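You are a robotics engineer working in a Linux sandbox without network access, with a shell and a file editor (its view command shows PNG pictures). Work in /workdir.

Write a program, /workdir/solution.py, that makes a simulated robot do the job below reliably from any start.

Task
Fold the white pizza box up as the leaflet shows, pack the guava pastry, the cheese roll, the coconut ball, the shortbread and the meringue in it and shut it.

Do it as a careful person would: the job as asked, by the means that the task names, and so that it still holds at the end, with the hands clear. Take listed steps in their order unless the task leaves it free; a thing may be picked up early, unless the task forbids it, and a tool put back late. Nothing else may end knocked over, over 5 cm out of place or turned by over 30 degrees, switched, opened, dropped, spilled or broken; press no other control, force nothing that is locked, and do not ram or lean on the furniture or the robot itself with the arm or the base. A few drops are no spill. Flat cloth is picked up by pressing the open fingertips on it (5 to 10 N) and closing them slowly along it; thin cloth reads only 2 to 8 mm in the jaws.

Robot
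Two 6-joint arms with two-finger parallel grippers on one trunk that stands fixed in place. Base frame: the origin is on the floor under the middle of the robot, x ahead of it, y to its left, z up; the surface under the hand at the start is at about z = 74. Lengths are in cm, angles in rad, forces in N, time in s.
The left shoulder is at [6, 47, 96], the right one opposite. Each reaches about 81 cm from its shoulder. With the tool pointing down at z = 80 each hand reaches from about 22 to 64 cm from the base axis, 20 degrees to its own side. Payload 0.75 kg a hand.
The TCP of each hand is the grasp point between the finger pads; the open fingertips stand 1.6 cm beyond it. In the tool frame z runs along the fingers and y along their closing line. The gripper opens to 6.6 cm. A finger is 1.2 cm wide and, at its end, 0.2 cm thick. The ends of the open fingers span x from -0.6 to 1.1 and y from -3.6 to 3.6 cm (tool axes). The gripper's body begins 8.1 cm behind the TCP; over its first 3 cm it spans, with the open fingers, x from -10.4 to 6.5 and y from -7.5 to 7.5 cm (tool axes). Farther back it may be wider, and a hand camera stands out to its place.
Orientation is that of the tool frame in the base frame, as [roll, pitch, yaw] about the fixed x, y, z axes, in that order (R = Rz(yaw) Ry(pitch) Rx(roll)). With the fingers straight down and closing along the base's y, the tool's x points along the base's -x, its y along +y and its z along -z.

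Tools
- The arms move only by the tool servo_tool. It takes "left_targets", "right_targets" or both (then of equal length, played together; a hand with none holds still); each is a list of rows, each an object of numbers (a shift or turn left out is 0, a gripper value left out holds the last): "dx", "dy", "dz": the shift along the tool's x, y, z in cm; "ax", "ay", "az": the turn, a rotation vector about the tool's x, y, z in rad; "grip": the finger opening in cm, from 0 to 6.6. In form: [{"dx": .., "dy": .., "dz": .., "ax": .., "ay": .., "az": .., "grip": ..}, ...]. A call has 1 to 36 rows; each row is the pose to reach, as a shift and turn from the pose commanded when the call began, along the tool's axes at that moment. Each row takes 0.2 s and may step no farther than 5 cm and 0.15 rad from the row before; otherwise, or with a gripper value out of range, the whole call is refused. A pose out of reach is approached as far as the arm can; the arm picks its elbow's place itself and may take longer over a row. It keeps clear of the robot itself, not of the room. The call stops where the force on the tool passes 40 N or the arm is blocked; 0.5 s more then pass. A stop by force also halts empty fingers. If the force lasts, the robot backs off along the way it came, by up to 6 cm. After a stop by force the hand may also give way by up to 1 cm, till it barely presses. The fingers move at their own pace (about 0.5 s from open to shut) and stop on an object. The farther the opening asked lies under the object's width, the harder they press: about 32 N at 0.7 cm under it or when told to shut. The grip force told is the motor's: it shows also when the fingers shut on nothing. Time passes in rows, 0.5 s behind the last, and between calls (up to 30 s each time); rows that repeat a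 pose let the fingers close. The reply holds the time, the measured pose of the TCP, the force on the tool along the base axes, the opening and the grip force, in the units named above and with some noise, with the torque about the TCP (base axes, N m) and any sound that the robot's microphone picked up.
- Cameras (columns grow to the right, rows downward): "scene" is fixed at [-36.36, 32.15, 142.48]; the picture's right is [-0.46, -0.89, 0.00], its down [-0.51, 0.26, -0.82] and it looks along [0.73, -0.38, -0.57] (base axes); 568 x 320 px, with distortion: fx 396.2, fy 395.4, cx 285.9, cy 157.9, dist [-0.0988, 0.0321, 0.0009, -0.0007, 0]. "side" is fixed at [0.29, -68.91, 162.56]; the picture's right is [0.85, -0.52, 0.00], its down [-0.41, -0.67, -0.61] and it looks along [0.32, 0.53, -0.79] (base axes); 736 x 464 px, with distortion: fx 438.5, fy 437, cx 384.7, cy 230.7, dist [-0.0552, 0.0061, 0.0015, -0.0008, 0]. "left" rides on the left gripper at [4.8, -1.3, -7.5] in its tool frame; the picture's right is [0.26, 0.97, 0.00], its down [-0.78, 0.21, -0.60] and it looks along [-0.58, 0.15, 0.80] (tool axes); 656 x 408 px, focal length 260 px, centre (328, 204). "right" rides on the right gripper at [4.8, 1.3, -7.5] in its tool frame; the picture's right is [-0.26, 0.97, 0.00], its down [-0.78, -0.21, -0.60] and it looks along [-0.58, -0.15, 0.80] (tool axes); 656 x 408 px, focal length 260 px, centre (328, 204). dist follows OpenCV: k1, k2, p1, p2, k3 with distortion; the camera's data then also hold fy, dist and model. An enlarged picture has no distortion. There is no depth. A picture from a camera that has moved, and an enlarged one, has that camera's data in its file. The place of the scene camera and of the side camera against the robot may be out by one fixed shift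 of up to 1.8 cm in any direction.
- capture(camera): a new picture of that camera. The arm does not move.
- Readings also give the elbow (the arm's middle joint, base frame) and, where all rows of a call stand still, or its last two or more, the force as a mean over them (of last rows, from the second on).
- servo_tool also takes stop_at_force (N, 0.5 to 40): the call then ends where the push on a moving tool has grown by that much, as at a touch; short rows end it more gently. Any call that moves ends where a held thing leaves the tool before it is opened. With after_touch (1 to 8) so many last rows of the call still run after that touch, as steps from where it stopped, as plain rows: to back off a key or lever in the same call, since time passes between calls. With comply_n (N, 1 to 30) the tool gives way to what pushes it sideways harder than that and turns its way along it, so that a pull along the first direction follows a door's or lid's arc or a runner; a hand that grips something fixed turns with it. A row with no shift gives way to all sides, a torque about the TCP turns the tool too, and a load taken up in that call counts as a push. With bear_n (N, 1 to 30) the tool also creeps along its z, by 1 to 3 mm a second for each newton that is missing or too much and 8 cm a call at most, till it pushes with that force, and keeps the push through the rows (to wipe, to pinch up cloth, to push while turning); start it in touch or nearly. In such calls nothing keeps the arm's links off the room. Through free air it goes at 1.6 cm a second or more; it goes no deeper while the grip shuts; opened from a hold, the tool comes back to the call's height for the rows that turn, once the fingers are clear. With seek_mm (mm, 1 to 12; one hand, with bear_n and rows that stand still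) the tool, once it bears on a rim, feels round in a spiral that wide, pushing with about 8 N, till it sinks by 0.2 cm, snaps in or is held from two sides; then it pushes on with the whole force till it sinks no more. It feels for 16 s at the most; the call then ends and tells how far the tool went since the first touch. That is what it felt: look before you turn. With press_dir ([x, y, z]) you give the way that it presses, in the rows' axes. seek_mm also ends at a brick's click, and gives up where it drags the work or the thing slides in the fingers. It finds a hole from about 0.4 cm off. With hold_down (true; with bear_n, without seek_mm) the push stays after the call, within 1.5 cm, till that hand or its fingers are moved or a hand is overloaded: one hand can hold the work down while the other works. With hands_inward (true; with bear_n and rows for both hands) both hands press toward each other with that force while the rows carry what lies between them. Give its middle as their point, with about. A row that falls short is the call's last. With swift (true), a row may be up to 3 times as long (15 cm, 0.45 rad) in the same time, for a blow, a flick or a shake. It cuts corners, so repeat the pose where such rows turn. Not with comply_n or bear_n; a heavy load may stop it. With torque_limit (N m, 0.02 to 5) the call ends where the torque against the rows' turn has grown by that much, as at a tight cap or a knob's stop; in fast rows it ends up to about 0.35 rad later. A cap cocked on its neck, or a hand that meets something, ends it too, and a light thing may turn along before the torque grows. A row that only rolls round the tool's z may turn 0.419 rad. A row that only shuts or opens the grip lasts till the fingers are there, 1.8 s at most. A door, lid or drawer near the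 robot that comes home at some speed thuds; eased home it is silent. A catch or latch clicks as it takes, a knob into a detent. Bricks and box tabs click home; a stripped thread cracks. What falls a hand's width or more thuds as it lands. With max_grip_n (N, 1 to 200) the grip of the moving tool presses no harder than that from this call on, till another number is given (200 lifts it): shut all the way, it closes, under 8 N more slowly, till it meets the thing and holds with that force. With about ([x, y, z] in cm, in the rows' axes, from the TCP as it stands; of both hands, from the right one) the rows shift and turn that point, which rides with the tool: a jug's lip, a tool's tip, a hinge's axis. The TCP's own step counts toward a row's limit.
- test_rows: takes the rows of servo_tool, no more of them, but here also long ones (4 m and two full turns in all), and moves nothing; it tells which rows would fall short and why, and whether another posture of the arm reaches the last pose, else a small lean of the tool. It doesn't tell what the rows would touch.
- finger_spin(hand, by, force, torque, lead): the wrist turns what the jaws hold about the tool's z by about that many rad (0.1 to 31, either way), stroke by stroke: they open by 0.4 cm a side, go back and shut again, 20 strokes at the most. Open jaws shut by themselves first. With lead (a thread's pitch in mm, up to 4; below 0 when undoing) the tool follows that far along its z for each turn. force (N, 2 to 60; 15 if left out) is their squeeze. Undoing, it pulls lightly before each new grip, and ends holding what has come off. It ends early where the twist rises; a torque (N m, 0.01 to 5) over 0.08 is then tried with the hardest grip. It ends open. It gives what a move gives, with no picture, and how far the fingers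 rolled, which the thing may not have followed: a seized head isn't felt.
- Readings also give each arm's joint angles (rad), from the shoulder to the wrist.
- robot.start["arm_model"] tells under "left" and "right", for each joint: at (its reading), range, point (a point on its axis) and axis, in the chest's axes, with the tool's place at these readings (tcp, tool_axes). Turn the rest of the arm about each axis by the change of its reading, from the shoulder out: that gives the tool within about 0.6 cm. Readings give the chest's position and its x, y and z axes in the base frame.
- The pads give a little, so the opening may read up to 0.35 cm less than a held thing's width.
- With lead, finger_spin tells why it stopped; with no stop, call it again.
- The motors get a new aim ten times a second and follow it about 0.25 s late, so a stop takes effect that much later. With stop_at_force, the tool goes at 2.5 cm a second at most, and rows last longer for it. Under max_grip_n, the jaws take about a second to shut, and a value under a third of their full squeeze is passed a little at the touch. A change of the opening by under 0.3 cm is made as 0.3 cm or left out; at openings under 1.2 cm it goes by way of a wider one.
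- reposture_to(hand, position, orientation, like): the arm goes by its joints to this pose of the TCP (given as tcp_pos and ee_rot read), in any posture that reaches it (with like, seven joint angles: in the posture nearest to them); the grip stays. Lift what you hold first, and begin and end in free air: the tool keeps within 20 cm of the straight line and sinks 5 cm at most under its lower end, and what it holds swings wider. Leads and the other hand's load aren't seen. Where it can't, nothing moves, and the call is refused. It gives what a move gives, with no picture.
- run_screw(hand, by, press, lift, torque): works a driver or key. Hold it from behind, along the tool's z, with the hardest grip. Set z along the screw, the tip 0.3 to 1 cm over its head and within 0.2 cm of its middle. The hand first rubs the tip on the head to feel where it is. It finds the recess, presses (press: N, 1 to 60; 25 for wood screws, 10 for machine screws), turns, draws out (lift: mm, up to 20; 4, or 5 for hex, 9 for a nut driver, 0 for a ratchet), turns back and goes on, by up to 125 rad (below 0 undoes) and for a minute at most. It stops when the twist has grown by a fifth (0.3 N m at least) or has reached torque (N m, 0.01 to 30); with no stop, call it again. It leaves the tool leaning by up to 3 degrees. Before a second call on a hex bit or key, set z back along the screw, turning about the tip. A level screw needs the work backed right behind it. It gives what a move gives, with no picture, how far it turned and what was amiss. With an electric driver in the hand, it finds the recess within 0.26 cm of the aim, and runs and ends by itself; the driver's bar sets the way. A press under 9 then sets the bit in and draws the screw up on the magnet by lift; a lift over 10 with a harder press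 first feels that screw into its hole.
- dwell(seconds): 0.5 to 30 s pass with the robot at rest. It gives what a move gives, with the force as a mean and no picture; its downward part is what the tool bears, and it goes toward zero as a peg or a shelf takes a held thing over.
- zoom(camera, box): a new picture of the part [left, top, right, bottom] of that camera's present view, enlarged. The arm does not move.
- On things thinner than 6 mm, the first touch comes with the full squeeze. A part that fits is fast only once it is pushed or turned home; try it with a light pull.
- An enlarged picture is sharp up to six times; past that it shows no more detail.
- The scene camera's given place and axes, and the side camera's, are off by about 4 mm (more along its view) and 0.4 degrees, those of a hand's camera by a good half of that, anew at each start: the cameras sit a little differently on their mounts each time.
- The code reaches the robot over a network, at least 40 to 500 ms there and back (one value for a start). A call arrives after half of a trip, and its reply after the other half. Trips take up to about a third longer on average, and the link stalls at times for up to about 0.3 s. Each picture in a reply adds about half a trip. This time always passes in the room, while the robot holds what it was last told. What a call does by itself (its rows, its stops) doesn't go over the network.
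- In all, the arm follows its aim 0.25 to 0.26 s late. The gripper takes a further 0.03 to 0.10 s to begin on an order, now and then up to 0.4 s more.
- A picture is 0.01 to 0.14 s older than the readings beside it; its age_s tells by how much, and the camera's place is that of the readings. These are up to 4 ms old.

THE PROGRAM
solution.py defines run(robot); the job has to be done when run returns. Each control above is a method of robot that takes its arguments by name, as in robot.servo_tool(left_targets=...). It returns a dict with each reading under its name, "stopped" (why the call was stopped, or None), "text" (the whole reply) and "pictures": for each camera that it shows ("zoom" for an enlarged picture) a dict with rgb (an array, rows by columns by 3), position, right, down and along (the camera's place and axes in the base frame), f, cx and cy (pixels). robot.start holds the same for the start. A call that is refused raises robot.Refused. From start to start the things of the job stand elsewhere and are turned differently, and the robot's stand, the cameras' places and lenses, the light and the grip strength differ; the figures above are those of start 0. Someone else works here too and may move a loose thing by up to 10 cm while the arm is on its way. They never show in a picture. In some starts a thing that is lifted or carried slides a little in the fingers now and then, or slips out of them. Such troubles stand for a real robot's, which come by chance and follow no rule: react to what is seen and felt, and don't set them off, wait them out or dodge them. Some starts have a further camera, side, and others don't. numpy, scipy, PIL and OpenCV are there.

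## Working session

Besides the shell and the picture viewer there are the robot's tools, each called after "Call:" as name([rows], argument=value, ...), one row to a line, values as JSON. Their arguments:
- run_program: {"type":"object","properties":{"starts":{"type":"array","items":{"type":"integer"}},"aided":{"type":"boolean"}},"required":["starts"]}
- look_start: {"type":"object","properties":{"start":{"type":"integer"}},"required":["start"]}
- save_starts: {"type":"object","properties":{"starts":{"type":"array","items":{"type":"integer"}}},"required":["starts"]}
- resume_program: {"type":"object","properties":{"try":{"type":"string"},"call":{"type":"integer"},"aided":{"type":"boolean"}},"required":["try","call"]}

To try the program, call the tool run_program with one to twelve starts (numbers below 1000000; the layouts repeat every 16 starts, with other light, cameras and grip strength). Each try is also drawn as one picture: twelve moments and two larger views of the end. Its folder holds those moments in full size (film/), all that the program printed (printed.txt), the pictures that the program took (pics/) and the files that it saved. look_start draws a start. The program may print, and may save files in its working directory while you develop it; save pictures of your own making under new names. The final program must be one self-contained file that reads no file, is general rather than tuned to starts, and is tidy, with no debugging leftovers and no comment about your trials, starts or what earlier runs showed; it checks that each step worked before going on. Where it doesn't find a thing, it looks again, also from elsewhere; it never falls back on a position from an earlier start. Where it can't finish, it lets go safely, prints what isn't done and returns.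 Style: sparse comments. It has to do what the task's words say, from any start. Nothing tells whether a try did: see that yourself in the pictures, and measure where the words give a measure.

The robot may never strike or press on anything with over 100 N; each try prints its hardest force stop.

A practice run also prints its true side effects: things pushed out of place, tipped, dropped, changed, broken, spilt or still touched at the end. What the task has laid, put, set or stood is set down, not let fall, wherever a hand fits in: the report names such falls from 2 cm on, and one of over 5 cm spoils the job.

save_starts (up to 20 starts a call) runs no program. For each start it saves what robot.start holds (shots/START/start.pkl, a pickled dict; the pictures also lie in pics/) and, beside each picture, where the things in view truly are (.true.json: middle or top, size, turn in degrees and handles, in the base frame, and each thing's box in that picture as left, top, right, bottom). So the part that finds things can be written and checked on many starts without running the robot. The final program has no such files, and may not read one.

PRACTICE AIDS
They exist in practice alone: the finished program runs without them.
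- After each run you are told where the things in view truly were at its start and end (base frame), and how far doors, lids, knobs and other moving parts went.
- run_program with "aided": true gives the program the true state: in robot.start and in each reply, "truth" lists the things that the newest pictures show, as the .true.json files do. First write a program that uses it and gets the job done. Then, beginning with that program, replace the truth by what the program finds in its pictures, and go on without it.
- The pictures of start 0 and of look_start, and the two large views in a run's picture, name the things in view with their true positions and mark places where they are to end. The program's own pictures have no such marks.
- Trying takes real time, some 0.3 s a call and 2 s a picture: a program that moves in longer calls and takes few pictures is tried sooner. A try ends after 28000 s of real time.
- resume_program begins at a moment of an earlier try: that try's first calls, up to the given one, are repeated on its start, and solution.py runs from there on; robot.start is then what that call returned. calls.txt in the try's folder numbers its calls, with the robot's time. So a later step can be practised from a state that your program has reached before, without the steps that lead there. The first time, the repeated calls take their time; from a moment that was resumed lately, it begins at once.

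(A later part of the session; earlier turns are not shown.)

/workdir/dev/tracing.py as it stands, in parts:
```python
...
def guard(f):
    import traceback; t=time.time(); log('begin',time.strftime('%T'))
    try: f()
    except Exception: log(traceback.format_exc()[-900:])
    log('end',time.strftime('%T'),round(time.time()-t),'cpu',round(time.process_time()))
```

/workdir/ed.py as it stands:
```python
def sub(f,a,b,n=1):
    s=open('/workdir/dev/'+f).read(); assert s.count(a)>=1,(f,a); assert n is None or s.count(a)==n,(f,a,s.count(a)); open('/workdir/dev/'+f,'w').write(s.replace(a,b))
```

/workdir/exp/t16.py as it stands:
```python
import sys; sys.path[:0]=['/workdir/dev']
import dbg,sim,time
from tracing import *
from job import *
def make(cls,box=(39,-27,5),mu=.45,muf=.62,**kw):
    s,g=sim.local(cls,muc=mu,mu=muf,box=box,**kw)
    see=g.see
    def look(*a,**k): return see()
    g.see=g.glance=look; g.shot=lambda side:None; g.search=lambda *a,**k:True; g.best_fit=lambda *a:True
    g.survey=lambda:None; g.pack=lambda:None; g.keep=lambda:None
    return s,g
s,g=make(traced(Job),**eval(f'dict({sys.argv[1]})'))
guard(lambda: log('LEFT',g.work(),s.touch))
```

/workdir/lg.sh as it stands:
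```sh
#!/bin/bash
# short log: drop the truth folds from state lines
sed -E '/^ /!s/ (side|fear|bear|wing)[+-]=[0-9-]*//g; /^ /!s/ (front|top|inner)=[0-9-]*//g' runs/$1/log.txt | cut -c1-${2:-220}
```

```bash
cd /workdir; grep -A12 "DONE packing" /tmp/b.txt | sed -E 's/ (side|fear)[+-]=[0-9-]*//g; s/ (front|top|inner)=[0-9-]*//g' | cut -c1-260; echo; grep -B16 "DONE raising the lid" /tmp/b.txt | sed -E 's/ (side|fear)[+-]=[0-9-]*//g; s/ (front|top|inner)=[0-9-]*//g' | cut -c1-260; echo; ./lg.sh 047_start3 230 | grep -A30 -m1 "anchor" | cut -c1-230; cat exp/t12.py
```

```text
DONE packing the pastries #204 t640 r (-1.9 -2.6 27.0) (-1.9 -9.2 27.0) e(0.0 -0.0 0.0) F(9 10 6) w6.60/0 box(31.9 -9.7 -0.2 0.0 0.0) back=15 lid=15 flap=81 bear+=80 bear-=81 wing+=81 wing-=79
anchor (-90, 30, 90) #207 t646 l (-0.5 9.2 5.3) (-0.5 9.2 5.3) e(-0.0 0.1 -0.0) F(1 -1 19) w-0.00/0 box(31.9 -9.7 -0.2 0.0 0.0) back=15 lid=15 flap=81 bear+=80 bear-=81 wing+=81 wing-=79
behind    #208 t650 r (-0.0 -35.8 4.9) (-0.0 -35.8 4.9) e(0.0 -0.0 0.0) F(-6 4 9) w-0.00/0 box(31.9 -9.7 -0.2 0.0 0.0) back=15 lid=15 flap=81 bear+=80 bear-=81 wing+=81 wing-=79
over      #209 t657 r (0.7 -3.1 17.7) (0.7 -3.1 17.7) e(0.7 -0.2 0.7) F(-8 -11 9) w-0.02/0 box(32.3 -10.4 1.1 2.0 12.0) back=64 lid=57 flap=80 bear+=88 bear-=88 wing+=80 wing-=78
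wings     #210 t660 r (5.2 -0.6 18.4) (5.2 -0.6 18.4) e(0.0 0.0 0.0) F(2 -0 3) w0.00/0 box(35.1 -9.8 10.8 3.2 20.0) back=66 lid=56 flap=103 bear+=88 bear-=88 wing+=77 wing-=76 force limit
tucked    #211 t663 l (-0.5 8.0 9.6) (-0.5 8.0 9.6) e(0.0 -0.0 0.0) F(-6 11 2) w0.00/0 box(25.4 12.1 26.8 0.0 0.0) back=19 lid=20 flap=80 bear+=80 bear-=81 wing+=77 wing-=76
lowered   #212 t667 r (-0.4 4.0 6.7) (-0.4 4.0 6.7) e(-0.4 0.0 -0.2) F(-6 -8 5) w-0.00/0 box(25.6 14.9 24.5 1.4 8.0) back=14 lid=19 flap=89 bear+=80 bear-=81 wing+=77 wing-=76
pressed   #214 t671 r (-0.9 3.5 4.3) (-0.9 3.5 4.3) e(-0.9 -0.6 -1.4) F(3 2 5) w-0.00/0 box(25.7 15.5 23.6 2.0 12.0) back=13 lid=16 flap=86 bear+=80 bear-=81 wing+=77 wing-=76
shut      #216 t675 r (-0.3 -0.9 25.1) (-0.3 -6.6 21.8) e(-0.3 0.1 -0.2) F(-1 0 -7) w6.60/0 box(25.6 15.7 23.7 0.0 0.0) back=15 lid=16 flap=79 bear+=80 bear-=81 wing+=77 wing-=76
seen      #218 t680 r (-8.8 -20.0 26.8) (-11.5 -26.1 26.8) e(-0.3 0.2 -0.2) F(-11 -10 -6) w6.60/0 box(25.6 15.7 23.7 0.0 0.0) back=15 lid=16 flap=79 bear+=80 bear-=81 wing+=77 wing-=76
shutting the lid: the left hand cannot hold the box
TROUBLE shutting the lid: Unfinished('the left hand cannot hold the box') #218 t680 r (-8.8 -20.0 26.8) (-11.5 -26.1 26.8) e(-0.3 0.2 -0.2) F(-11 -10 -6) w6.60/0 box(25.6 15.7 23.7 0.0 0.0) back=15 lid=16 flap=79 bear+=80 bear-=81 wing+=77 wing-=76
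shutting the lid: right hand: [ 26.2   9.4 101. ]

up        #173 t538 r (1.5 -31.0 10.3) (1.5 -37.6 10.3) e(0.0 -0.0 -0.0) F(-1 1 -7) w6.60/0 box(39.7 -23.0 -8.6 0.0 0.0) flap=25 bear+=63 bear-=63 wing+=81 wing-=79
close     #175 t542 r (-0.2 -30.3 0.3) (-0.2 -36.3 0.1) e(-0.2 -0.2 -0.0) F(5 -6 23) w6.04/8 box(39.7 -23.0 -8.6 0.0 0.0) flap=27 bear+=63 bear-=63 wing+=81 wing-=79
tilt      #176 t546 r (-0.3 -30.5 0.4) (-0.3 -32.8 2.6) e(-0.3 0.2 -0.4) F(-8 -9 19) w3.22/0 box(39.7 -22.6 -8.8 0.0 0.0) flap=103 bear+=63 bear-=63 wing+=81 wing-=79
up        #177 t550 r (0.0 -30.5 10.3) (-0.0 -37.1 10.3) e(0.0 -0.0 0.0) F(-1 1 -8) w6.60/0 box(39.8 -22.6 -8.8 0.0 0.0) flap=50 bear+=63 bear-=63 wing+=81 wing-=79
sweep 3.6 133 #179 t557 r (-0.2 -29.1 0.4) (-0.2 -30.8 2.3) e(-0.2 0.1 -0.0) F(-9 -8 28) w2.55/0 box(39.8 -22.5 -8.8 0.0 0.0) flap=135 bear+=63 bear-=63 wing+=81 wing-=79
up        #180 t562 r (0.0 -29.2 10.3) (-0.0 -35.8 10.3) e(0.0 -0.0 -0.0) F(-1 1 -8) w6.60/0 box(39.8 -22.3 -8.8 0.0 0.0) flap=66 bear+=63 bear-=63 wing+=81 wing-=79
flatten 4.7 #182 t567 r (-0.5 -28.5 0.4) (-0.5 -29.7 1.6) e(-0.5 -0.6 0.0) F(-11 -11 31) w1.62/5 box(39.8 -22.1 -8.9 0.0 0.0) flap=156 bear+=63 bear-=63 wing+=81 wing-=79
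up        #183 t572 r (0.0 -28.2 10.3) (-0.0 -34.8 10.3) e(-0.0 -0.2 -0.0) F(-1 -0 -8) w6.60/0 box(39.9 -22.0 -8.8 0.0 0.0) flap=81 bear+=63 bear-=63 wing+=81 wing-=79
ear       #186 t579 r (4.7 -7.0 0.3) (7.6 -6.9 0.6) e(0.0 -0.0 -0.0) F(10 7 14) w2.97/0 box(39.9 -22.0 -8.8 0.0 0.0) flap=81 bear+=154 bear-=63 wing+=81 wing-=79
ear       #189 t592 r (-5.3 -7.4 0.3) (-8.1 -7.3 0.6) e(-0.6 -0.4 0.0) F(1 1 24) w2.80/0 box(39.6 -22.2 -8.7 0.0 0.0) flap=81 bear+=77 bear-=155 wing+=81 wing-=79
DONE creasing the wings and the flap #190 t597 r (-4.5 -6.8 7.3) (-8.2 -12.2 7.9) e(-0.0 0.0 -0.0) F(-2 -1 -7) w6.60/0 box(39.7 -22.2 -8.7 0.0 0.0) flap=81 bear+=77 bear-=80 wing+=81 wing-=79
carried box #194 t609 r (7.9 -3.0 7.8) (14.5 -3.0 7.8) e(0.0 0.0 0.0) F(-3 -4 -5) w6.60/0 box(32.0 -9.6 0.1 0.1 0.0) flap=81 bear+=77 bear-=80 wing+=81 wing-=79
anchor (-90, 12, 90) #197 t618 l (-5.0 -0.9 0.4) (-5.0 -0.9 0.4) e(0.0 0.1 -0.1) F(3 -6 23) w0.00/0 box(32.0 -9.6 0.1 0.0 0.0) flap=81 bear+=77 bear-=80 wing+=81 wing-=79
pinched   #198 t620 r (5.0 -32.7 1.7) (5.0 -33.0 1.7) e(0.0 -0.1 -0.0) F(3 0 7) w0.27/13 box(32.0 -9.6 0.1 0.0 0.0) flap=87 bear+=77 bear-=80 wing+=81 wing-=79
lifted    #199 t626 r (4.7 -8.0 23.7) (4.7 -8.2 23.9) e(-0.3 0.2 -0.4) F(-17 -22 -9) w0.28/13 box(31.8 -9.8 -0.9 0.0 0.0) back=69 lid=29 flap=42 bear+=88 bear-=88 wing+=81 wing-=79
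raised    #202 t634 r (5.0 -21.7 14.9) (5.0 -26.5 19.5) e(0.0 -0.0 -0.0) F(-1 -3 -6) w6.60/0 box(31.9 -9.7 -0.2 0.0 0.0) back=15 lid=15 flap=81 bear+=80 bear-=81 wing+=81 wing-=79
DONE raising the lid #204 t640 r (-1.9 -2.6 27.0) (-1.9 -9.2 27.0) e(0.0 -0.0 0.0) F(9 10 6) w6.60/0 box(31.9 -9.7 -0.2 0.0 0.0) back=15 lid=15 flap=81 bear+=80 bear-=81 wing+=81 wing-=79

anchor (0, 20, 90) #368 t960 l (-5.1 -0.8 0.3) (-5.1 -0.8 0.3) e(-0.1 0.2 -0.2) F(-1 4 28) w0.00/25 box(32.3 -12.9 0.0 0.0 0.0) flap=83
pinched   #369 t963 r (5.1 -32.7 1.7) (5.1 -32.9 1.7) e(0.1 -0.0 0.1) F(2 -2 5) w0.19/34 box(32.3 -12.9 0.0 0.0 0.0) flap=91
lifted    #370 t970 r (5.2 -8.1 24.1) (5.2 -8.2 24.2) e(0.2 -0.0 0.1) F(-7 -10 -3) w0.19/33 box(32.3 -12.9 0.0 0.0 0.0) flap=51 back=80
eased     #371 t974 r (5.3 -27.5 14.1) (5.3 -27.6 14.2) e(0.3 0.1 0.2) F(-1 0 4) w0.19/33 box(32.3 -12.9 0.0 0.0 0.0) flap=108 lid=4
raised    #373 t979 r (5.4 -20.0 15.7) (5.3 -23.9 21.0) e(0.4 0.0 0.2) F(-4 -4 1) w6.56/0 box(32.3 -12.9 0.0 0.0 0.0) flap=83
   ok r #375 n292 s0.92 u1 at(32.6 -13.6 -0.8) off(0.3 -0.7 -0.8) back=25 lid=4 flap=83 bear+=83 bear-=81 wing-=85
seen      #375 t982 r (-0.1 -2.7 27.2) (-0.1 -9.3 27.3) e(0.3 -0.2 0.2) F(6 4 2) w6.56/0 box(32.3 -12.9 0.0 0.0 0.0) back=26
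anchor (-90, 30, 90) #377 t990 l (-0.9 9.3 5.2) (-0.9 9.3 5.2) e(-0.4 0.2 -0.1) F(-4 7 19) w0.00/25 box(32.3 -13.0 0.0 0.0 0.0) back=26
behind    #378 t995 r (0.0 -35.1 5.9) (0.0 -35.1 5.9) e(0.0 0.4 -0.0) F(-4 1 3) w0.00/26 box(32.3 -13.0 0.0 0.0 0.0) flap=83
over      #379 t1002 r (0.3 -3.3 17.2) (0.3 -3.3 17.2) e(0.3 -0.4 0.1) F(-5 -5 0) w0.00/26 box(32.3 -13.0 0.0 0.0 0.0) lid=28 flap=83
wings 42  #380 t1004 r (0.3 -1.4 16.0) (0.3 -1.4 16.0) e(0.3 -0.3 0.2) F(-2 -4 0) w0.00/26 box(32.3 -13.0 0.0 0.0 0.0) lid=37 flap=83
wings 52  #381 t1006 r (0.4 0.4 14.4) (0.4 0.4 14.4) e(0.4 -0.3 0.3) F(-6 -6 1) w0.00/26 box(32.3 -13.0 0.0 0.0 0.0) lid=47 flap=83
wings 63  #382 t1008 r (0.4 2.0 12.3) (0.4 2.0 12.3) e(0.4 -0.2 0.3) F(-3 -5 2) w0.00/26 box(32.3 -13.0 0.0 0.0 0.0) lid=58 flap=83
wings 70  #383 t1009 r (0.4 2.9 10.8) (0.4 2.9 10.8) e(0.4 -0.2 0.3) F(-3 -5 3) w0.00/26 box(32.3 -13.0 0.0 0.0 0.0) flap=83 lid=65
tucked    #384 t1011 l (-0.9 8.7 5.5) (-0.9 8.7 5.5) e(-0.4 0.5 -0.5) F(-6 9 1) w0.00/25 box(32.4 -13.0 0.0 0.0 0.0) flap=90 lid=66
lower 76  #385 t1013 r (1.0 3.2 10.0) (1.0 3.2 10.0) e(1.0 -0.3 0.9) F(-5 -14 9) w0.00/26 box(32.6 -12.9 0.0 0.0 0.0) flap=95 lid=69
lower 80  #386 t1014 r (1.4 3.3 9.1) (1.4 3.3 9.1) e(1.4 -0.5 1.0) F(-3 -12 10) w0.00/25 box(32.8 -12.9 0.0 0.0 0.0) flap=98 lid=72
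lower 84  #387 t1016 r (1.0 3.7 7.6) (1.0 3.7 7.6) e(1.0 -0.3 0.5) F(-2 -5 3) w0.00/26 box(32.6 -13.1 0.0 0.0 0.0) flap=102 lid=79
left off  #388 t1018 l (-0.5 16.0 9.7) (-0.5 16.0 9.7) e(0.0 -0.1 0.1) F(5 -8 -2) w0.00/25 box(32.5 -13.0 0.0 0.0 0.0) lid=79 flap=96
pressed   #389 t1020 r (0.1 3.5 5.2) (0.1 3.5 5.2) e(0.1 -0.6 -0.5) F(1 -0 3) w0.00/26 box(32.3 -13.2 1.0 0.0 0.0) lid=90 flap=91
eased     #390 t1022 r (0.3 3.9 8.7) (0.3 3.9 8.7) e(0.3 -0.2 -0.0) F(1 -0 -5) w0.00/26 box(32.3 -13.2 1.0 0.0 0.0) lid=90 flap=91
shut      #391 t1025 r (0.2 6.7 19.3) (0.3 0.9 16.1) e(0.3 -0.3 -0.0) F(0 0 -4) w6.56/0 box(32.3 -13.2 1.0 0.0 0.0) flap=91 lid=90
end       #394 t1030 r (0.4 5.1 22.2) (0.4 -1.4 22.2) e(0.4 -0.2 0.2) F(-4 -6 -2) w6.56/0 box(32.3 -13.2 1.0 0.0 0.0) lid=90 flap=91
end 12:30:01 177 cpu 5
import sys; sys.path[:0]=['/workdir/dev']
import dbg,sim,time
from tracing import *
from lid import *
def make(muc=.45,box=(37,-16,0),wing=78,flap=66,bear=63,back=0,lid=0,peaks={},**kw):
    s,g=sim.local(traced(Shutter),muc=muc,box=box,rest={'side+':89,'side-':89,'fear+':90,'fear-':90,'bear+':bear,'bear-':bear,'top':88,'inner':92,'front':90,'wing+':wing,'wing-':wing,'flap':flap,'back':back,'lid':lid},
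        peaks={'side+':147,'side-':147,'top':147,'inner':147,'fear+':128,'fear-':128,**peaks},lock=('front','top','inner'),**kw)
    g.shot=lambda side:None; g.search=lambda *a:True; g.best_fit=lambda *a:True
    dbg.tfolds0=dbg.tfolds; dbg.tfolds=lambda t:{k:v for k,v in dbg.tfolds0(t).items() if k not in('front','top','inner','fear+','fear-')}
    return s,g
if __name__=='__main__':
    s,g=make(**eval(f'dict({sys.argv[1]})'))
    g.park('left'); exec(sys.argv[2]); print(s.touch,s.d.time)
```

```bash
cd /workdir; cat >> dev/dbg.py <<'EOF'
class Timeout(BaseException): pass
class Counted:
    def __init__(s,robot,n=0,limit=3600): s._r=robot; s.n=n; s.start=robot.start; s.Refused=robot.Refused; s.until=time.time()+limit
    def __getattr__(s,k):
        f=getattr(s._r,k)
        def call(**kw):
            if time.time()>s.until: raise Timeout()
            s.n+=1
            return f(**kw)
        return call
EOF
python3 - <<'EOF'
from ed import sub
sub('tracing.py',"except Exception: log","except (Exception,Timeout): log")
EOF
cp -r dev bak/dev_1355
```

```text
(no output)
```

Call:
run_program(starts=[32,34,35,36,37,38,39,41,44,45,46,47], aided=true)

```text
start 32: the program ran to its end; ended at 2018 s after 839 calls; force stops 3, the hardest at 45 N; side effects: none; picture: runs/051_start32/film.png
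truly, at the start (base frame, cm): white pizza box middle [34.7, -21.6, 74.1], turned 157.0 degrees; guava pastry middle [41.7, 31.8, 75.4], turned 167.0 degrees; white pizza box inside top [34.6, -21.8, 74.3], turned 157.0 degrees; cheese roll middle [33.4, 33.5, 75.5], turned 167.0 degrees; coconut ball middle [39.1, 23.5, 75.8], turned 162.0 degrees; shortbread middle [30.2, 23.1, 75.3], turned 162.0 degrees; meringue middle [36.6, 15.2, 75.9], turned 164.0 degrees; baking sheet middle [35.1, 24.7, 74.4], turned 163.0 degrees; white pizza box right front ear middle [27.1, -5.0, 74.1], turned to -0.0 degrees (shut 90.0, open 0.0); white pizza box wall top middle [40.6, -8.0, 74.1], turned to -0.0 degrees (shut 90.0, open 0.0); white pizza box front wall middle [39.5, -10.5, 74.1], turned to -0.0 degrees (shut 90.0, open 0.0); white pizza box inner wall middle [41.7, -5.6, 74.1], turned to 0.0 degrees (shut 90.0, open 0.0); white pizza box right side middle [22.3, -16.2, 74.1], turned to 0.0 degrees (shut 90.0, open 0.0); white pizza box right back ear middle [17.5, -27.3, 74.1], turned to 0.0 degrees (shut 90.0, open 0.0); white pizza box left front ear middle [52.0, -15.8, 74.1], turned to -0.0 degrees (shut 90.0, open 0.0); white pizza box back wall middle [29.9, -32.7, 74.1], turned to -0.0 degrees (shut 90.0, open 0.0)
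truly, at the end (base frame, cm): white pizza box middle [42.2, -28.3, 74.2], turned -176.0 degrees; guava pastry middle [41.7, 31.8, 75.4], turned 167.0 degrees; white pizza box inside top [42.2, -28.4, 74.3], turned -176.0 degrees; cheese roll middle [33.4, 33.5, 75.5], turned 167.0 degrees; coconut ball middle [39.1, 23.5, 75.8], turned 162.0 degrees; shortbread middle [30.2, 23.1, 75.3], turned 162.0 degrees; meringue middle [36.6, 15.2, 75.9], turned 164.0 degrees; white pizza box right lid wing middle [31.5, -53.0, 74.9], turned to 24.1 degrees (shut 90.0, open 0.0); white pizza box right back ear middle [34.1, -39.5, 76.6], turned to 60.4 degrees (shut 90.0, open 0.0); white pizza box lid middle [43.9, -51.8, 74.1], turned to 0.1 degrees (shut 90.0, open 0.0); white pizza box lid flap middle [44.6, -62.9, 74.2], turned to 0.6 degrees (shut 90.0, open 0.0); white pizza box back wall middle [43.0, -40.3, 74.2], turned to -0.1 degrees (shut 90.0, open 0.0); white pizza box right side middle [31.0, -29.1, 76.6], turned to 88.7 degrees (shut 90.0, open 0.0); white pizza box left back ear middle [51.7, -38.1, 76.6], turned to 64.6 degrees (shut 90.0, open 0.0); white pizza box left lid wing middle [56.4, -51.3, 74.2], turned to 0.7 degrees (shut 90.0, open 0.0); baking sheet middle [35.1, 24.7, 74.4], turned 163.0 degrees
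truly, parts that move: white pizza box right front ear turns from 90 (shut) to 0 (open) degrees: -0 at the start, -12.1 to 127.4 on the way, 89.6 at the end; white pizza box wall top turns from 90 (shut) to 0 (open) degrees: -0 at the start, -0 to 151.3 on the way, 80.2 at the end; white pizza box front wall turns from 90 (shut) to 0 (open) degrees: -0 at the start, -0.4 to 90.7 on the way, 89.5 at the end; white pizza box inner wall turns from 90 (shut) to 0 (open) degrees: 0 at the start, -0.5 to 126.3 on the way, 98.8 at the end; white pizza box right side turns from 90 (shut) to 0 (open) degrees: 0 at the start, 0 to 139.1 on the way, 88.7 at the end; white pizza box right back ear turns from 90 (shut) to 0 (open) degrees: 0 at the start, -12.1 to 123.1 on the way, 60.4 at the end; white pizza box left front ear turns from 90 (shut) to 0 (open) degrees: -0 at the start, -13.7 to 121.2 on the way, 89.6 at the end; white pizza box back wall turns from 90 (shut) to 0 (open) degrees: -0 at the start, -2.6 to 4.6 on the way, -0.1 at the end
rolling the front wall in: the front wall does not click in
rolling the front wall in: the front wall does not click in

start 34: the program ran to its end; ended at 2235 s after 945 calls; force stops 0; side effects: pastry box left side is still touched; picture: runs/051_start34/film.png
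truly, at the start (base frame, cm): white pizza box middle [33.9, -20.3, 74.1], turned -173.0 degrees; guava pastry middle [49.7, 5.0, 75.4], turned 72.0 degrees; white pizza box inside top [33.9, -20.4, 74.3], turned -173.0 degrees; cheese roll middle [52.1, 13.1, 75.5], turned 72.0 degrees; coconut ball middle [41.6, 8.4, 75.8], turned 67.0 degrees; shortbread middle [42.0, 17.3, 75.3], turned 67.0 degrees; meringue middle [33.6, 11.7, 75.9], turned 69.0 degrees; baking sheet middle [43.2, 12.2, 74.4], turned 67.0 degrees; white pizza box front wall middle [32.5, -8.3, 74.1], turned to -0.0 degrees (shut 90.0, open 0.0); white pizza box inner wall middle [31.9, -2.9, 74.1], turned to 0.0 degrees (shut 90.0, open 0.0); white pizza box wall top middle [32.2, -5.6, 74.1], turned to -0.0 degrees (shut 90.0, open 0.0); white pizza box right side middle [20.4, -21.8, 74.1], turned to 0.0 degrees (shut 90.0, open 0.0); white pizza box right front ear middle [19.0, -9.7, 74.1], turned to -0.0 degrees (shut 90.0, open 0.0); white pizza box left side middle [47.4, -18.7, 74.1], turned to 0.0 degrees (shut 90.0, open 0.0); white pizza box back wall middle [35.3, -32.3, 74.1], turned to -0.0 degrees (shut 90.0, open 0.0); white pizza box left front ear middle [46.0, -6.6, 74.1], turned to -0.0 degrees (shut 90.0, open 0.0)
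truly, at the end (base frame, cm): white pizza box middle [35.2, -22.6, 74.2], turned 174.0 degrees; guava pastry middle [49.7, 5.0, 75.4], turned 72.0 degrees; white pizza box inside top [35.2, -22.8, 74.3], turned 174.0 degrees; cheese roll middle [52.1, 13.1, 75.5], turned 72.0 degrees; coconut ball middle [41.6, 8.4, 75.8], turned 67.0 degrees; shortbread middle [42.0, 17.3, 75.3], turned 67.0 degrees; meringue middle [33.6, 11.7, 75.9], turned 69.0 degrees; white pizza box left side middle [46.3, -23.9, 76.6], turned to 89.8 degrees (shut 90.0, open 0.0); white pizza box left back ear middle [42.7, -34.0, 76.6], turned to 63.4 degrees (shut 90.0, open 0.0); white pizza box left front ear middle [45.0, -12.8, 76.6], turned to 59.2 degrees (shut 90.0, open 0.0); white pizza box back wall middle [33.8, -34.6, 74.2], turned to -0.1 degrees (shut 90.0, open 0.0); white pizza box front wall middle [36.6, -10.6, 74.2], turned to 1.0 degrees (shut 90.0, open 0.0); leaflet middle [65.2, -31.5, 87.3], turned -85.0 degrees; white pizza box wall top middle [36.9, -7.9, 74.4], turned to 22.8 degrees (shut 90.0, open 0.0); white pizza box left lid wing middle [45.0, -47.8, 74.2], turned to 0.2 degrees (shut 90.0, open 0.0); white pizza box right back ear middle [23.9, -32.0, 77.4], turned to 60.9 degrees (shut 90.0, open 0.0)
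truly, parts that move: white pizza box front wall turns from 90 (shut) to 0 (open) degrees: -0 at the start, -0.2 to 85.3 on the way, 1 at the end; white pizza box inner wall turns from 90 (shut) to 0 (open) degrees: 0 at the start, -1.7 to 14.9 on the way, -1.3 at the end; white pizza box wall top turns from 90 (shut) to 0 (open) degrees: -0 at the start, -0 to 127.1 on the way, 22.8 at the end; white pizza box right side turns from 90 (shut) to 0 (open) degrees: 0 at the start, 0 to 141.2 on the way, 62.9 at the end; white pizza box right front ear turns from 90 (shut) to 0 (open) degrees: -0 at the start, -15.7 to 130.7 on the way, 31.7 at the end; white pizza box left side turns from 90 (shut) to 0 (open) degrees: 0 at the start, 0 to 141.2 on the way, 89.8 at the end; white pizza box back wall turns from 90 (shut) to 0 (open) degrees: -0 at the start, -0.6 to 0.2 on the way, -0.1 at the end; white pizza box left front ear turns from 90 (shut) to 0 (open) degrees: -0 at the start, -13.5 to 123.7 on the way, 59.2 at the end
rolling the front wall in: the front wall does not click in
rolling the front wall in: the front wall does not click in

start 35: the program ran to its end; ended at 1945 s after 764 calls; force stops 6, the hardest at 42 N; side effects: baking sheet was pushed out of place; picture: runs/051_start35/film.png
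truly, at the start (base frame, cm): white pizza box middle [34.3, -25.3, 74.1], turned -166.0 degrees; guava pastry middle [36.3, 13.4, 75.4], turned -40.0 degrees; white pizza box inside top [34.3, -25.4, 74.3], turned -166.0 degrees; cheese roll middle [42.9, 8.1, 75.5], turned -40.0 degrees; coconut ball middle [42.4, 19.6, 75.8], turned -45.0 degrees; shortbread middle [50.5, 15.9, 75.3], turned -45.0 degrees; meringue middle [48.5, 25.8, 75.9], turned -43.0 degrees; white pizza box front wall middle [31.4, -13.5, 74.1], turned to -0.0 degrees (shut 90.0, open 0.0); white pizza box wall top middle [30.7, -10.9, 74.1], turned to -0.0 degrees (shut 90.0, open 0.0); white pizza box inner wall middle [30.1, -8.3, 74.1], turned to 0.0 degrees (shut 90.0, open 0.0); white pizza box left front ear middle [44.5, -10.1, 74.1], turned to -0.0 degrees (shut 90.0, open 0.0); white pizza box right front ear middle [18.2, -16.6, 74.1], turned to -0.0 degrees (shut 90.0, open 0.0); white pizza box left side middle [47.4, -22.0, 74.1], turned to 0.0 degrees (shut 90.0, open 0.0); white pizza box right side middle [21.1, -28.5, 74.1], turned to 0.0 degrees (shut 90.0, open 0.0); baking sheet middle [45.4, 16.7, 74.4], turned -44.0 degrees; white pizza box back wall middle [37.1, -37.0, 74.1], turned to -0.0 degrees (shut 90.0, open 0.0)
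truly, at the end (base frame, cm): white pizza box middle [34.2, -3.1, 74.1], turned 171.0 degrees; guava pastry middle [34.0, -0.9, 75.3], turned -22.0 degrees; white pizza box inside top [34.1, -3.2, 74.3], turned 171.0 degrees; cheese roll middle [28.3, 1.2, 75.4], turned -97.0 degrees; coconut ball middle [40.8, -0.5, 75.7], turned -52.0 degrees; shortbread middle [27.1, -7.1, 75.2], turned -55.0 degrees; meringue middle [33.7, -7.6, 75.8], turned -51.0 degrees; white pizza box lid flap middle [30.9, -23.2, 94.6], turned to 82.9 degrees (shut 90.0, open 0.0); white pizza box lid middle [31.3, -20.5, 85.4], turned to 19.7 degrees (shut 90.0, open 0.0); white pizza box left lid wing middle [42.6, -20.8, 86.6], turned to 77.0 degrees (shut 90.0, open 0.0); white pizza box wall top middle [35.7, 6.2, 79.0], turned to 88.2 degrees (shut 90.0, open 0.0); baking sheet middle [46.7, 21.7, 74.4], turned -42.0 degrees; white pizza box right lid wing middle [20.8, -17.3, 86.6], turned to 83.4 degrees (shut 90.0, open 0.0); white pizza box front wall middle [35.7, 6.5, 76.6], turned to 89.4 degrees (shut 90.0, open 0.0); white pizza box inner wall middle [35.6, 5.8, 76.6], turned to 91.0 degrees (shut 90.0, open 0.0); white pizza box left front ear middle [43.8, 4.8, 76.6], turned to 89.6 degrees (shut 90.0, open 0.0)
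truly, parts that move: white pizza box front wall turns from 90 (shut) to 0 (open) degrees: -0 at the start, -0.2 to 92 on the way, 89.4 at the end; white pizza box wall top turns from 90 (shut) to 0 (open) degrees: -0 at the start, -0 to 135.6 on the way, 88.2 at the end; white pizza box inner wall turns from 90 (shut) to 0 (open) degrees: 0 at the start, -0.4 to 125.6 on the way, 91 at the end; white pizza box left front ear turns from 90 (shut) to 0 (open) degrees: -0 at the start, -22.8 to 121.2 on the way, 89.6 at the end; white pizza box right front ear turns from 90 (shut) to 0 (open) degrees: -0 at the start, -12.2 to 131.1 on the way, 89.6 at the end; white pizza box left side turns from 90 (shut) to 0 (open) degrees: 0 at the start, 0 to 144.4 on the way, 89 at the end; white pizza box right side turns from 90 (shut) to 0 (open) degrees: 0 at the start, 0 to 139.7 on the way, 89.1 at the end; white pizza box back wall turns from 90 (shut) to 0 (open) degrees: -0 at the start, -3.4 to 65.7 on the way, 41.7 at the end
shutting the lid: the box is not to be seen

start 36: the program ran to its end; ended at 1639 s after 627 calls; force stops 0; side effects: none; picture: runs/051_start36/film.png
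truly, at the start (base frame, cm): white pizza box middle [43.6, -21.5, 74.1], turned 156.0 degrees; guava pastry middle [42.4, 24.1, 75.4], turned -165.0 degrees; white pizza box inside top [43.5, -21.7, 74.3], turned 156.0 degrees; cheese roll middle [34.3, 21.8, 75.5], turned -165.0 degrees; coconut ball middle [44.0, 15.6, 75.8], turned -170.0 degrees; shortbread middle [36.3, 11.1, 75.3], turned -171.0 degrees; meringue middle [45.6, 7.0, 75.9], turned -168.0 degrees; white pizza box right side middle [31.2, -16.0, 74.1], turned to 0.0 degrees (shut 90.0, open 0.0); white pizza box front wall middle [48.5, -10.5, 74.1], turned to -0.0 degrees (shut 90.0, open 0.0); white pizza box right front ear middle [36.1, -4.8, 74.1], turned to -0.0 degrees (shut 90.0, open 0.0); white pizza box wall top middle [49.6, -8.0, 74.1], turned to -0.0 degrees (shut 90.0, open 0.0); white pizza box back wall middle [38.7, -32.6, 74.1], turned to -0.0 degrees (shut 90.0, open 0.0); white pizza box right back ear middle [26.4, -27.0, 74.1], turned to 0.0 degrees (shut 90.0, open 0.0); baking sheet middle [39.9, 14.8, 74.4], turned -170.0 degrees; white pizza box inner wall middle [50.7, -5.5, 74.1], turned to 0.0 degrees (shut 90.0, open 0.0); white pizza box left side middle [56.0, -27.0, 74.1], turned to 0.0 degrees (shut 90.0, open 0.0)
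truly, at the end (base frame, cm): white pizza box middle [33.2, -11.9, 74.1], turned -179.0 degrees; guava pastry middle [32.4, -15.2, 75.3], turned -164.0 degrees; white pizza box inside top [33.2, -12.0, 74.3], turned -179.0 degrees; cheese roll middle [26.7, -7.3, 75.4], turned -90.0 degrees; coconut ball middle [39.4, -15.5, 75.7], turned -178.0 degrees; shortbread middle [32.8, -9.0, 75.2], turned -173.0 degrees; meringue middle [38.7, -6.5, 75.8], turned -177.0 degrees; white pizza box lid flap middle [33.3, -18.6, 96.4], turned to 58.8 degrees (shut 90.0, open 0.0); white pizza box lid middle [33.4, -22.5, 86.9], turned to 50.6 degrees (shut 90.0, open 0.0); baking sheet middle [39.3, 15.9, 74.4], turned -172.0 degrees; white pizza box right lid wing middle [20.9, -21.9, 87.1], turned to 20.0 degrees (shut 90.0, open 0.0); white pizza box left lid wing middle [44.3, -20.4, 86.8], turned to 83.1 degrees (shut 90.0, open 0.0); white pizza box back wall middle [33.4, -23.0, 76.1], turned to 52.1 degrees (shut 90.0, open 0.0); white pizza box right back ear middle [24.9, -21.5, 76.6], turned to 86.5 degrees (shut 90.0, open 0.0); white pizza box wall top middle [33.1, -2.5, 79.0], turned to 90.1 degrees (shut 90.0, open 0.0); white pizza box left back ear middle [41.8, -21.2, 76.6], turned to 86.5 degrees (shut 90.0, open 0.0)
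truly, parts that move: white pizza box right side turns from 90 (shut) to 0 (open) degrees: 0 at the start, 0 to 143.6 on the way, 89.2 at the end; white pizza box front wall turns from 90 (shut) to 0 (open) degrees: -0 at the start, -0.2 to 90.6 on the way, 89.4 at the end; white pizza box right front ear turns from 90 (shut) to 0 (open) degrees: -0 at the start, -20.5 to 129.6 on the way, 89.6 at the end; white pizza box wall top turns from 90 (shut) to 0 (open) degrees: -0 at the start, -0 to 132.3 on the way, 90.1 at the end; white pizza box back wall turns from 90 (shut) to 0 (open) degrees: -0 at the start, -0.6 to 75.2 on the way, 52.1 at the end; white pizza box right back ear turns from 90 (shut) to 0 (open) degrees: 0 at the start, -20.4 to 151.1 on the way, 86.5 at the end; white pizza box inner wall turns from 90 (shut) to 0 (open) degrees: 0 at the start, -0.1 to 108.9 on the way, 89.1 at the end; white pizza box left side turns from 90 (shut) to 0 (open) degrees: 0 at the start, 0 to 140 on the way, 89.2 at the end
shutting the lid: the box is not to be seen
shutting the lid: the box is not to be seen
shutting the lid: the box is not to be seen

start 37: the program ran to its end; ended at 1776 s after 651 calls; force stops 0; side effects: none; picture: runs/051_start37/film.png
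truly, at the start (base frame, cm): white pizza box middle [37.7, -28.2, 74.1], turned -170.0 degrees; guava pastry middle [42.3, 21.3, 75.4], turned -165.0 degrees; white pizza box inside top [37.7, -28.4, 74.3], turned -170.0 degrees; cheese roll middle [34.2, 18.8, 75.5], turned -165.0 degrees; coconut ball middle [43.9, 12.7, 75.8], turned -170.0 degrees; shortbread middle [36.2, 8.2, 75.3], turned -170.0 degrees; meringue middle [45.5, 4.2, 75.9], turned -168.0 degrees; white pizza box front wall middle [35.7, -16.3, 74.1], turned to -0.0 degrees (shut 90.0, open 0.0); white pizza box wall top middle [35.2, -13.6, 74.1], turned to -0.0 degrees (shut 90.0, open 0.0); white pizza box inner wall middle [34.8, -11.0, 74.1], turned to 0.0 degrees (shut 90.0, open 0.0); white pizza box left front ear middle [49.0, -13.9, 74.1], turned to -0.0 degrees (shut 90.0, open 0.0); white pizza box right front ear middle [22.3, -18.4, 74.1], turned to -0.0 degrees (shut 90.0, open 0.0); baking sheet middle [39.8, 11.9, 74.4], turned -169.0 degrees; white pizza box left side middle [51.1, -26.0, 74.1], turned to 0.0 degrees (shut 90.0, open 0.0); white pizza box right side middle [24.3, -30.5, 74.1], turned to 0.0 degrees (shut 90.0, open 0.0); white pizza box back wall middle [39.7, -40.1, 74.1], turned to -0.0 degrees (shut 90.0, open 0.0)
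truly, at the end (base frame, cm): white pizza box middle [34.5, -21.1, 74.2], turned -180.0 degrees; guava pastry middle [42.3, 21.3, 75.4], turned -165.0 degrees; white pizza box inside top [34.5, -21.3, 74.3], turned -180.0 degrees; cheese roll middle [34.2, 18.8, 75.5], turned -165.0 degrees; coconut ball middle [43.9, 12.7, 75.8], turned -170.0 degrees; shortbread middle [36.2, 8.2, 75.3], turned -170.0 degrees; meringue middle [45.5, 4.2, 75.9], turned -168.0 degrees; white pizza box lid middle [34.6, -44.8, 74.2], turned to 0.0 degrees (shut 90.0, open 0.0); white pizza box right lid wing middle [22.1, -45.2, 74.2], turned to 0.8 degrees (shut 90.0, open 0.0); white pizza box lid flap middle [34.7, -55.9, 74.2], turned to -0.0 degrees (shut 90.0, open 0.0); white pizza box right back ear middle [25.5, -31.7, 76.8], turned to 64.1 degrees (shut 90.0, open 0.0); white pizza box back wall middle [34.6, -33.2, 74.2], turned to -0.0 degrees (shut 90.0, open 0.0); white pizza box left back ear middle [43.6, -31.6, 76.8], turned to 64.0 degrees (shut 90.0, open 0.0); white pizza box left lid wing middle [47.2, -45.0, 74.2], turned to 0.8 degrees (shut 90.0, open 0.0); baking sheet middle [39.8, 11.9, 74.4], turned -169.0 degrees; white pizza box right side middle [23.0, -21.2, 76.5], turned to 82.8 degrees (shut 90.0, open 0.0)
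truly, parts that move: white pizza box front wall turns from 90 (shut) to 0 (open) degrees: -0 at the start, -0.3 to 90.7 on the way, 52.5 at the end; white pizza box wall top turns from 90 (shut) to 0 (open) degrees: -0 at the start, -0 to 151.9 on the way, 42.2 at the end; white pizza box inner wall turns from 90 (shut) to 0 (open) degrees: 0 at the start, -1.3 to 124.7 on the way, 69.1 at the end; white pizza box left front ear turns from 90 (shut) to 0 (open) degrees: -0 at the start, -21.1 to 121.4 on the way, 81.9 at the end; white pizza box right front ear turns from 90 (shut) to 0 (open) degrees: -0 at the start, -12 to 127.6 on the way, 81.9 at the end; white pizza box left side turns from 90 (shut) to 0 (open) degrees: 0 at the start, 0 to 144 on the way, 82.8 at the end; white pizza box right side turns from 90 (shut) to 0 (open) degrees: 0 at the start, 0 to 139.6 on the way, 82.8 at the end; white pizza box back wall turns from 90 (shut) to 0 (open) degrees: -0 at the start, -2.5 to 6.4 on the way, -0 at the end
rolling the front wall in: left hand: [30.2 -9.4 86.5]
rolling the front wall in: the front wall does not click in
rolling the front wall in: the front wall does not click in

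start 38: the program ran to its end; ended at 2147 s after 901 calls; force stops 0; side effects: pastry box right front ear is still touched; picture: runs/051_start38/film.png
truly, at the start (base frame, cm): white pizza box middle [39.6, -26.8, 74.1], turned -178.0 degrees; guava pastry middle [58.7, 1.4, 75.4], turned 97.0 degrees; white pizza box inside top [39.6, -27.0, 74.3], turned -178.0 degrees; cheese roll middle [57.5, 9.8, 75.5], turned 97.0 degrees; coconut ball middle [50.1, 1.1, 75.8], turned 92.0 degrees; shortbread middle [46.7, 9.3, 75.3], turned 92.0 degrees; meringue middle [41.4, 0.7, 75.9], turned 94.0 degrees; white pizza box back wall middle [40.1, -38.9, 74.1], turned to -0.0 degrees (shut 90.0, open 0.0); white pizza box right side middle [26.1, -27.4, 74.1], turned to 0.0 degrees (shut 90.0, open 0.0); white pizza box front wall middle [39.1, -14.7, 74.1], turned to -0.0 degrees (shut 90.0, open 0.0); white pizza box left side middle [53.2, -26.2, 74.1], turned to 0.0 degrees (shut 90.0, open 0.0); white pizza box wall top middle [39.0, -12.0, 74.1], turned to -0.0 degrees (shut 90.0, open 0.0); white pizza box right back ear middle [26.6, -39.4, 74.1], turned to 0.0 degrees (shut 90.0, open 0.0); white pizza box right front ear middle [25.6, -15.1, 74.1], turned to -0.0 degrees (shut 90.0, open 0.0); white pizza box inner wall middle [38.9, -9.3, 74.1], turned to 0.0 degrees (shut 90.0, open 0.0); white pizza box left back ear middle [53.7, -38.2, 74.1], turned to 0.0 degrees (shut 90.0, open 0.0)
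truly, at the end (base frame, cm): white pizza box middle [34.6, -20.2, 74.2], turned 180.0 degrees; guava pastry middle [58.7, 1.5, 75.4], turned 97.0 degrees; white pizza box inside top [34.6, -20.4, 74.3], turned 180.0 degrees; cheese roll middle [57.5, 9.8, 75.5], turned 97.0 degrees; coconut ball middle [50.1, 1.1, 75.8], turned 92.0 degrees; shortbread middle [46.7, 9.4, 75.3], turned 92.0 degrees; meringue middle [41.4, 0.7, 75.9], turned 94.0 degrees; white pizza box right front ear middle [25.1, -8.8, 76.9], turned to 43.8 degrees (shut 90.0, open 0.0); white pizza box front wall middle [34.7, -8.2, 74.5], turned to 7.5 degrees (shut 90.0, open 0.0); white pizza box left front ear middle [44.2, -9.1, 77.0], turned to 49.1 degrees (shut 90.0, open 0.0); white pizza box wall top middle [34.7, -5.6, 75.1], turned to 48.3 degrees (shut 90.0, open 0.0); white pizza box inner wall middle [34.7, -4.1, 77.3], turned to 0.3 degrees (shut 90.0, open 0.0); white pizza box right side middle [23.1, -20.2, 76.5], turned to 80.1 degrees (shut 90.0, open 0.0); white pizza box left side middle [46.3, -20.3, 76.5], turned to 78.2 degrees (shut 90.0, open 0.0); baking sheet middle [49.9, 5.3, 74.4], turned 92.0 degrees; white pizza box left back ear middle [43.9, -30.8, 77.0], turned to 63.1 degrees (shut 90.0, open 0.0)
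truly, parts that move: white pizza box back wall turns from 90 (shut) to 0 (open) degrees: -0 at the start, -0.2 to 0.2 on the way, 0 at the end; white pizza box right side turns from 90 (shut) to 0 (open) degrees: 0 at the start, 0 to 141.2 on the way, 80.1 at the end; white pizza box front wall turns from 90 (shut) to 0 (open) degrees: -0 at the start, -0.3 to 49 on the way, 7.5 at the end; white pizza box left side turns from 90 (shut) to 0 (open) degrees: 0 at the start, 0 to 142.7 on the way, 78.2 at the end; white pizza box wall top turns from 90 (shut) to 0 (open) degrees: -0 at the start, -0 to 149.2 on the way, 48.3 at the end; white pizza box right back ear turns from 90 (shut) to 0 (open) degrees: 0 at the start, -13.9 to 125 on the way, 62 at the end; white pizza box right front ear turns from 90 (shut) to 0 (open) degrees: -0 at the start, -13.9 to 129.4 on the way, 43.8 at the end; white pizza box inner wall turns from 90 (shut) to 0 (open) degrees: 0 at the start, -1.5 to 14.8 on the way, 0.3 at the end
rolling the front wall in: the front wall does not click in
rolling the front wall in: the front wall does not click in

start 39: the program ran to its end; ended at 1894 s after 656 calls; force stops 0; side effects: none; picture: runs/051_start39/film.png
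truly, at the start (base frame, cm): white pizza box middle [36.3, -27.1, 74.1], turned 166.0 degrees; guava pastry middle [47.1, 19.9, 75.4], turned -130.0 degrees; white pizza box inside top [36.2, -27.3, 74.3], turned 166.0 degrees; cheese roll middle [41.9, 13.3, 75.5], turned -130.0 degrees; coconut ball middle [53.4, 13.9, 75.8], turned -135.0 degrees; shortbread middle [49.7, 5.7, 75.3], turned -135.0 degrees; meringue middle [59.6, 7.8, 75.9], turned -133.0 degrees; white pizza box right front ear middle [26.1, -12.0, 74.1], turned to -0.0 degrees (shut 90.0, open 0.0); white pizza box front wall middle [39.2, -15.4, 74.1], turned to -0.0 degrees (shut 90.0, open 0.0); white pizza box wall top middle [39.8, -12.7, 74.1], turned to -0.0 degrees (shut 90.0, open 0.0); white pizza box inner wall middle [40.5, -10.1, 74.1], turned to 0.0 degrees (shut 90.0, open 0.0); white pizza box right side middle [23.1, -23.8, 74.1], turned to 0.0 degrees (shut 90.0, open 0.0); baking sheet middle [50.4, 10.8, 74.4], turned -134.0 degrees; white pizza box left front ear middle [52.4, -18.5, 74.1], turned to -0.0 degrees (shut 90.0, open 0.0); white pizza box left side middle [49.4, -30.4, 74.1], turned to 0.0 degrees (shut 90.0, open 0.0); white pizza box right back ear middle [20.2, -35.5, 74.1], turned to 0.0 degrees (shut 90.0, open 0.0)
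truly, at the end (base frame, cm): white pizza box middle [35.6, -21.0, 74.2], turned 178.0 degrees; guava pastry middle [47.1, 19.9, 75.4], turned -130.0 degrees; white pizza box inside top [35.5, -21.2, 74.3], turned 178.0 degrees; cheese roll middle [41.9, 13.3, 75.5], turned -130.0 degrees; coconut ball middle [53.4, 13.9, 75.8], turned -135.0 degrees; shortbread middle [49.7, 5.7, 75.3], turned -135.0 degrees; meringue middle [59.6, 7.8, 75.9], turned -133.0 degrees; white pizza box inner wall middle [36.1, -7.2, 78.1], turned to -0.2 degrees (shut 90.0, open 0.0); white pizza box front wall middle [36.1, -9.0, 74.6], turned to 11.8 degrees (shut 90.0, open 0.0); white pizza box wall top middle [36.1, -6.8, 75.5], turned to 87.6 degrees (shut 90.0, open 0.0); white pizza box left front ear middle [45.2, -10.5, 77.0], turned to 56.9 degrees (shut 90.0, open 0.0); white pizza box right front ear middle [26.6, -9.8, 77.1], turned to 57.4 degrees (shut 90.0, open 0.0); white pizza box left side middle [47.1, -21.5, 76.5], turned to 79.2 degrees (shut 90.0, open 0.0); white pizza box right side middle [23.8, -20.6, 76.5], turned to 75.2 degrees (shut 90.0, open 0.0); white pizza box left back ear middle [44.3, -31.9, 77.0], turned to 64.6 degrees (shut 90.0, open 0.0); white pizza box right back ear middle [25.7, -31.2, 77.1], turned to 61.6 degrees (shut 90.0, open 0.0)
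truly, parts that move: white pizza box right front ear turns from 90 (shut) to 0 (open) degrees: -0 at the start, -12 to 127.9 on the way, 57.4 at the end; white pizza box front wall turns from 90 (shut) to 0 (open) degrees: -0 at the start, -0.2 to 66.2 on the way, 11.8 at the end; white pizza box wall top turns from 90 (shut) to 0 (open) degrees: -0 at the start, -0 to 159.2 on the way, 87.6 at the end; white pizza box inner wall turns from 90 (shut) to 0 (open) degrees: 0 at the start, -1.9 to 14.8 on the way, -0.2 at the end; white pizza box right side turns from 90 (shut) to 0 (open) degrees: 0 at the start, 0 to 139.9 on the way, 75.2 at the end; white pizza box left front ear turns from 90 (shut) to 0 (open) degrees: -0 at the start, -14.1 to 121.9 on the way, 56.9 at the end; white pizza box left side turns from 90 (shut) to 0 (open) degrees: 0 at the start, 0 to 140.7 on the way, 79.2 at the end; white pizza box right back ear turns from 90 (shut) to 0 (open) degrees: 0 at the start, -12.3 to 123.6 on the way, 61.6 at the end
rolling the front wall in: the front wall does not click in

start 41: the program ran to its end; ended at 1751 s after 652 calls; force stops 0; side effects: none; picture: runs/051_start41/film.png
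truly, at the start (base frame, cm): white pizza box middle [30.7, -36.4, 74.1], turned -170.0 degrees; guava pastry middle [37.7, 17.0, 75.4], turned -92.0 degrees; white pizza box inside top [30.7, -36.6, 74.3], turned -170.0 degrees; cheese roll middle [37.7, 8.5, 75.5], turned -92.0 degrees; coconut ball middle [46.4, 16.0, 75.8], turned -97.0 degrees; shortbread middle [48.5, 7.4, 75.3], turned -97.0 degrees; meringue middle [55.1, 15.1, 75.9], turned -95.0 degrees; baking sheet middle [46.0, 11.9, 74.4], turned -96.0 degrees; white pizza box left front ear middle [41.8, -21.9, 74.1], turned to -0.0 degrees (shut 90.0, open 0.0); white pizza box left side middle [44.0, -34.0, 74.1], turned to 0.0 degrees (shut 90.0, open 0.0); white pizza box front wall middle [28.5, -24.5, 74.1], turned to -0.0 degrees (shut 90.0, open 0.0); white pizza box wall top middle [28.0, -21.8, 74.1], turned to -0.0 degrees (shut 90.0, open 0.0); white pizza box inner wall middle [27.5, -19.2, 74.1], turned to 0.0 degrees (shut 90.0, open 0.0); white pizza box left back ear middle [46.2, -45.8, 74.1], turned to 0.0 degrees (shut 90.0, open 0.0); white pizza box back wall middle [32.8, -48.3, 74.1], turned to -0.0 degrees (shut 90.0, open 0.0); white pizza box right front ear middle [15.1, -26.8, 74.1], turned to -0.0 degrees (shut 90.0, open 0.0)
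truly, at the end (base frame, cm): white pizza box middle [32.7, -9.7, 74.1], turned -174.0 degrees; guava pastry middle [25.5, -8.0, 75.3], turned -70.0 degrees; white pizza box inside top [32.7, -9.8, 74.3], turned -174.0 degrees; cheese roll middle [31.9, -5.7, 75.4], turned -83.0 degrees; coconut ball middle [40.4, -13.1, 75.7], turned -85.0 degrees; shortbread middle [32.4, -13.8, 75.2], turned -95.0 degrees; meringue middle [38.7, -5.9, 75.8], turned -89.0 degrees; white pizza box right lid wing middle [21.4, -21.7, 87.2], turned to -4.5 degrees (shut 90.0, open 0.0); white pizza box lid middle [33.9, -20.2, 86.8], turned to 51.4 degrees (shut 90.0, open 0.0); white pizza box lid flap middle [33.4, -16.3, 95.5], turned to 85.4 degrees (shut 90.0, open 0.0); baking sheet middle [46.0, 11.9, 74.4], turned -96.0 degrees; white pizza box wall top middle [31.6, -0.4, 79.0], turned to 82.4 degrees (shut 90.0, open 0.0); white pizza box front wall middle [31.6, 0.0, 76.6], turned to 89.4 degrees (shut 90.0, open 0.0); white pizza box left lid wing middle [46.3, -18.4, 87.1], turned to 11.8 degrees (shut 90.0, open 0.0); white pizza box inner wall middle [31.7, -0.7, 76.7], turned to 96.7 degrees (shut 90.0, open 0.0); white pizza box left front ear middle [39.9, 0.6, 76.6], turned to 89.6 degrees (shut 90.0, open 0.0)
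truly, parts that move: white pizza box left front ear turns from 90 (shut) to 0 (open) degrees: -0 at the start, -11 to 124.1 on the way, 89.6 at the end; white pizza box left side turns from 90 (shut) to 0 (open) degrees: 0 at the start, 0 to 138.3 on the way, 89.1 at the end; white pizza box front wall turns from 90 (shut) to 0 (open) degrees: -0 at the start, -0.3 to 94.2 on the way, 89.4 at the end; white pizza box wall top turns from 90 (shut) to 0 (open) degrees: -0 at the start, -0 to 145.7 on the way, 82.4 at the end; white pizza box inner wall turns from 90 (shut) to 0 (open) degrees: 0 at the start, -6.4 to 109.6 on the way, 96.7 at the end; white pizza box left back ear turns from 90 (shut) to 0 (open) degrees: 0 at the start, -11 to 148.7 on the way, 86.3 at the end; white pizza box back wall turns from 90 (shut) to 0 (open) degrees: -0 at the start, -2.1 to 66.8 on the way, 51.4 at the end; white pizza box right front ear turns from 90 (shut) to 0 (open) degrees: -0 at the start, -17.1 to 126.8 on the way, 89.6 at the end
shutting the lid: the box is not to be seen
shutting the lid: the box is not to be seen
shutting the lid: the box is not to be seen

start 44: the program ran to its end; ended at 2130 s after 834 calls; force stops 1, the hardest at 40 N; side effects: pastry box left side is still touched; picture: runs/051_start44/film.png
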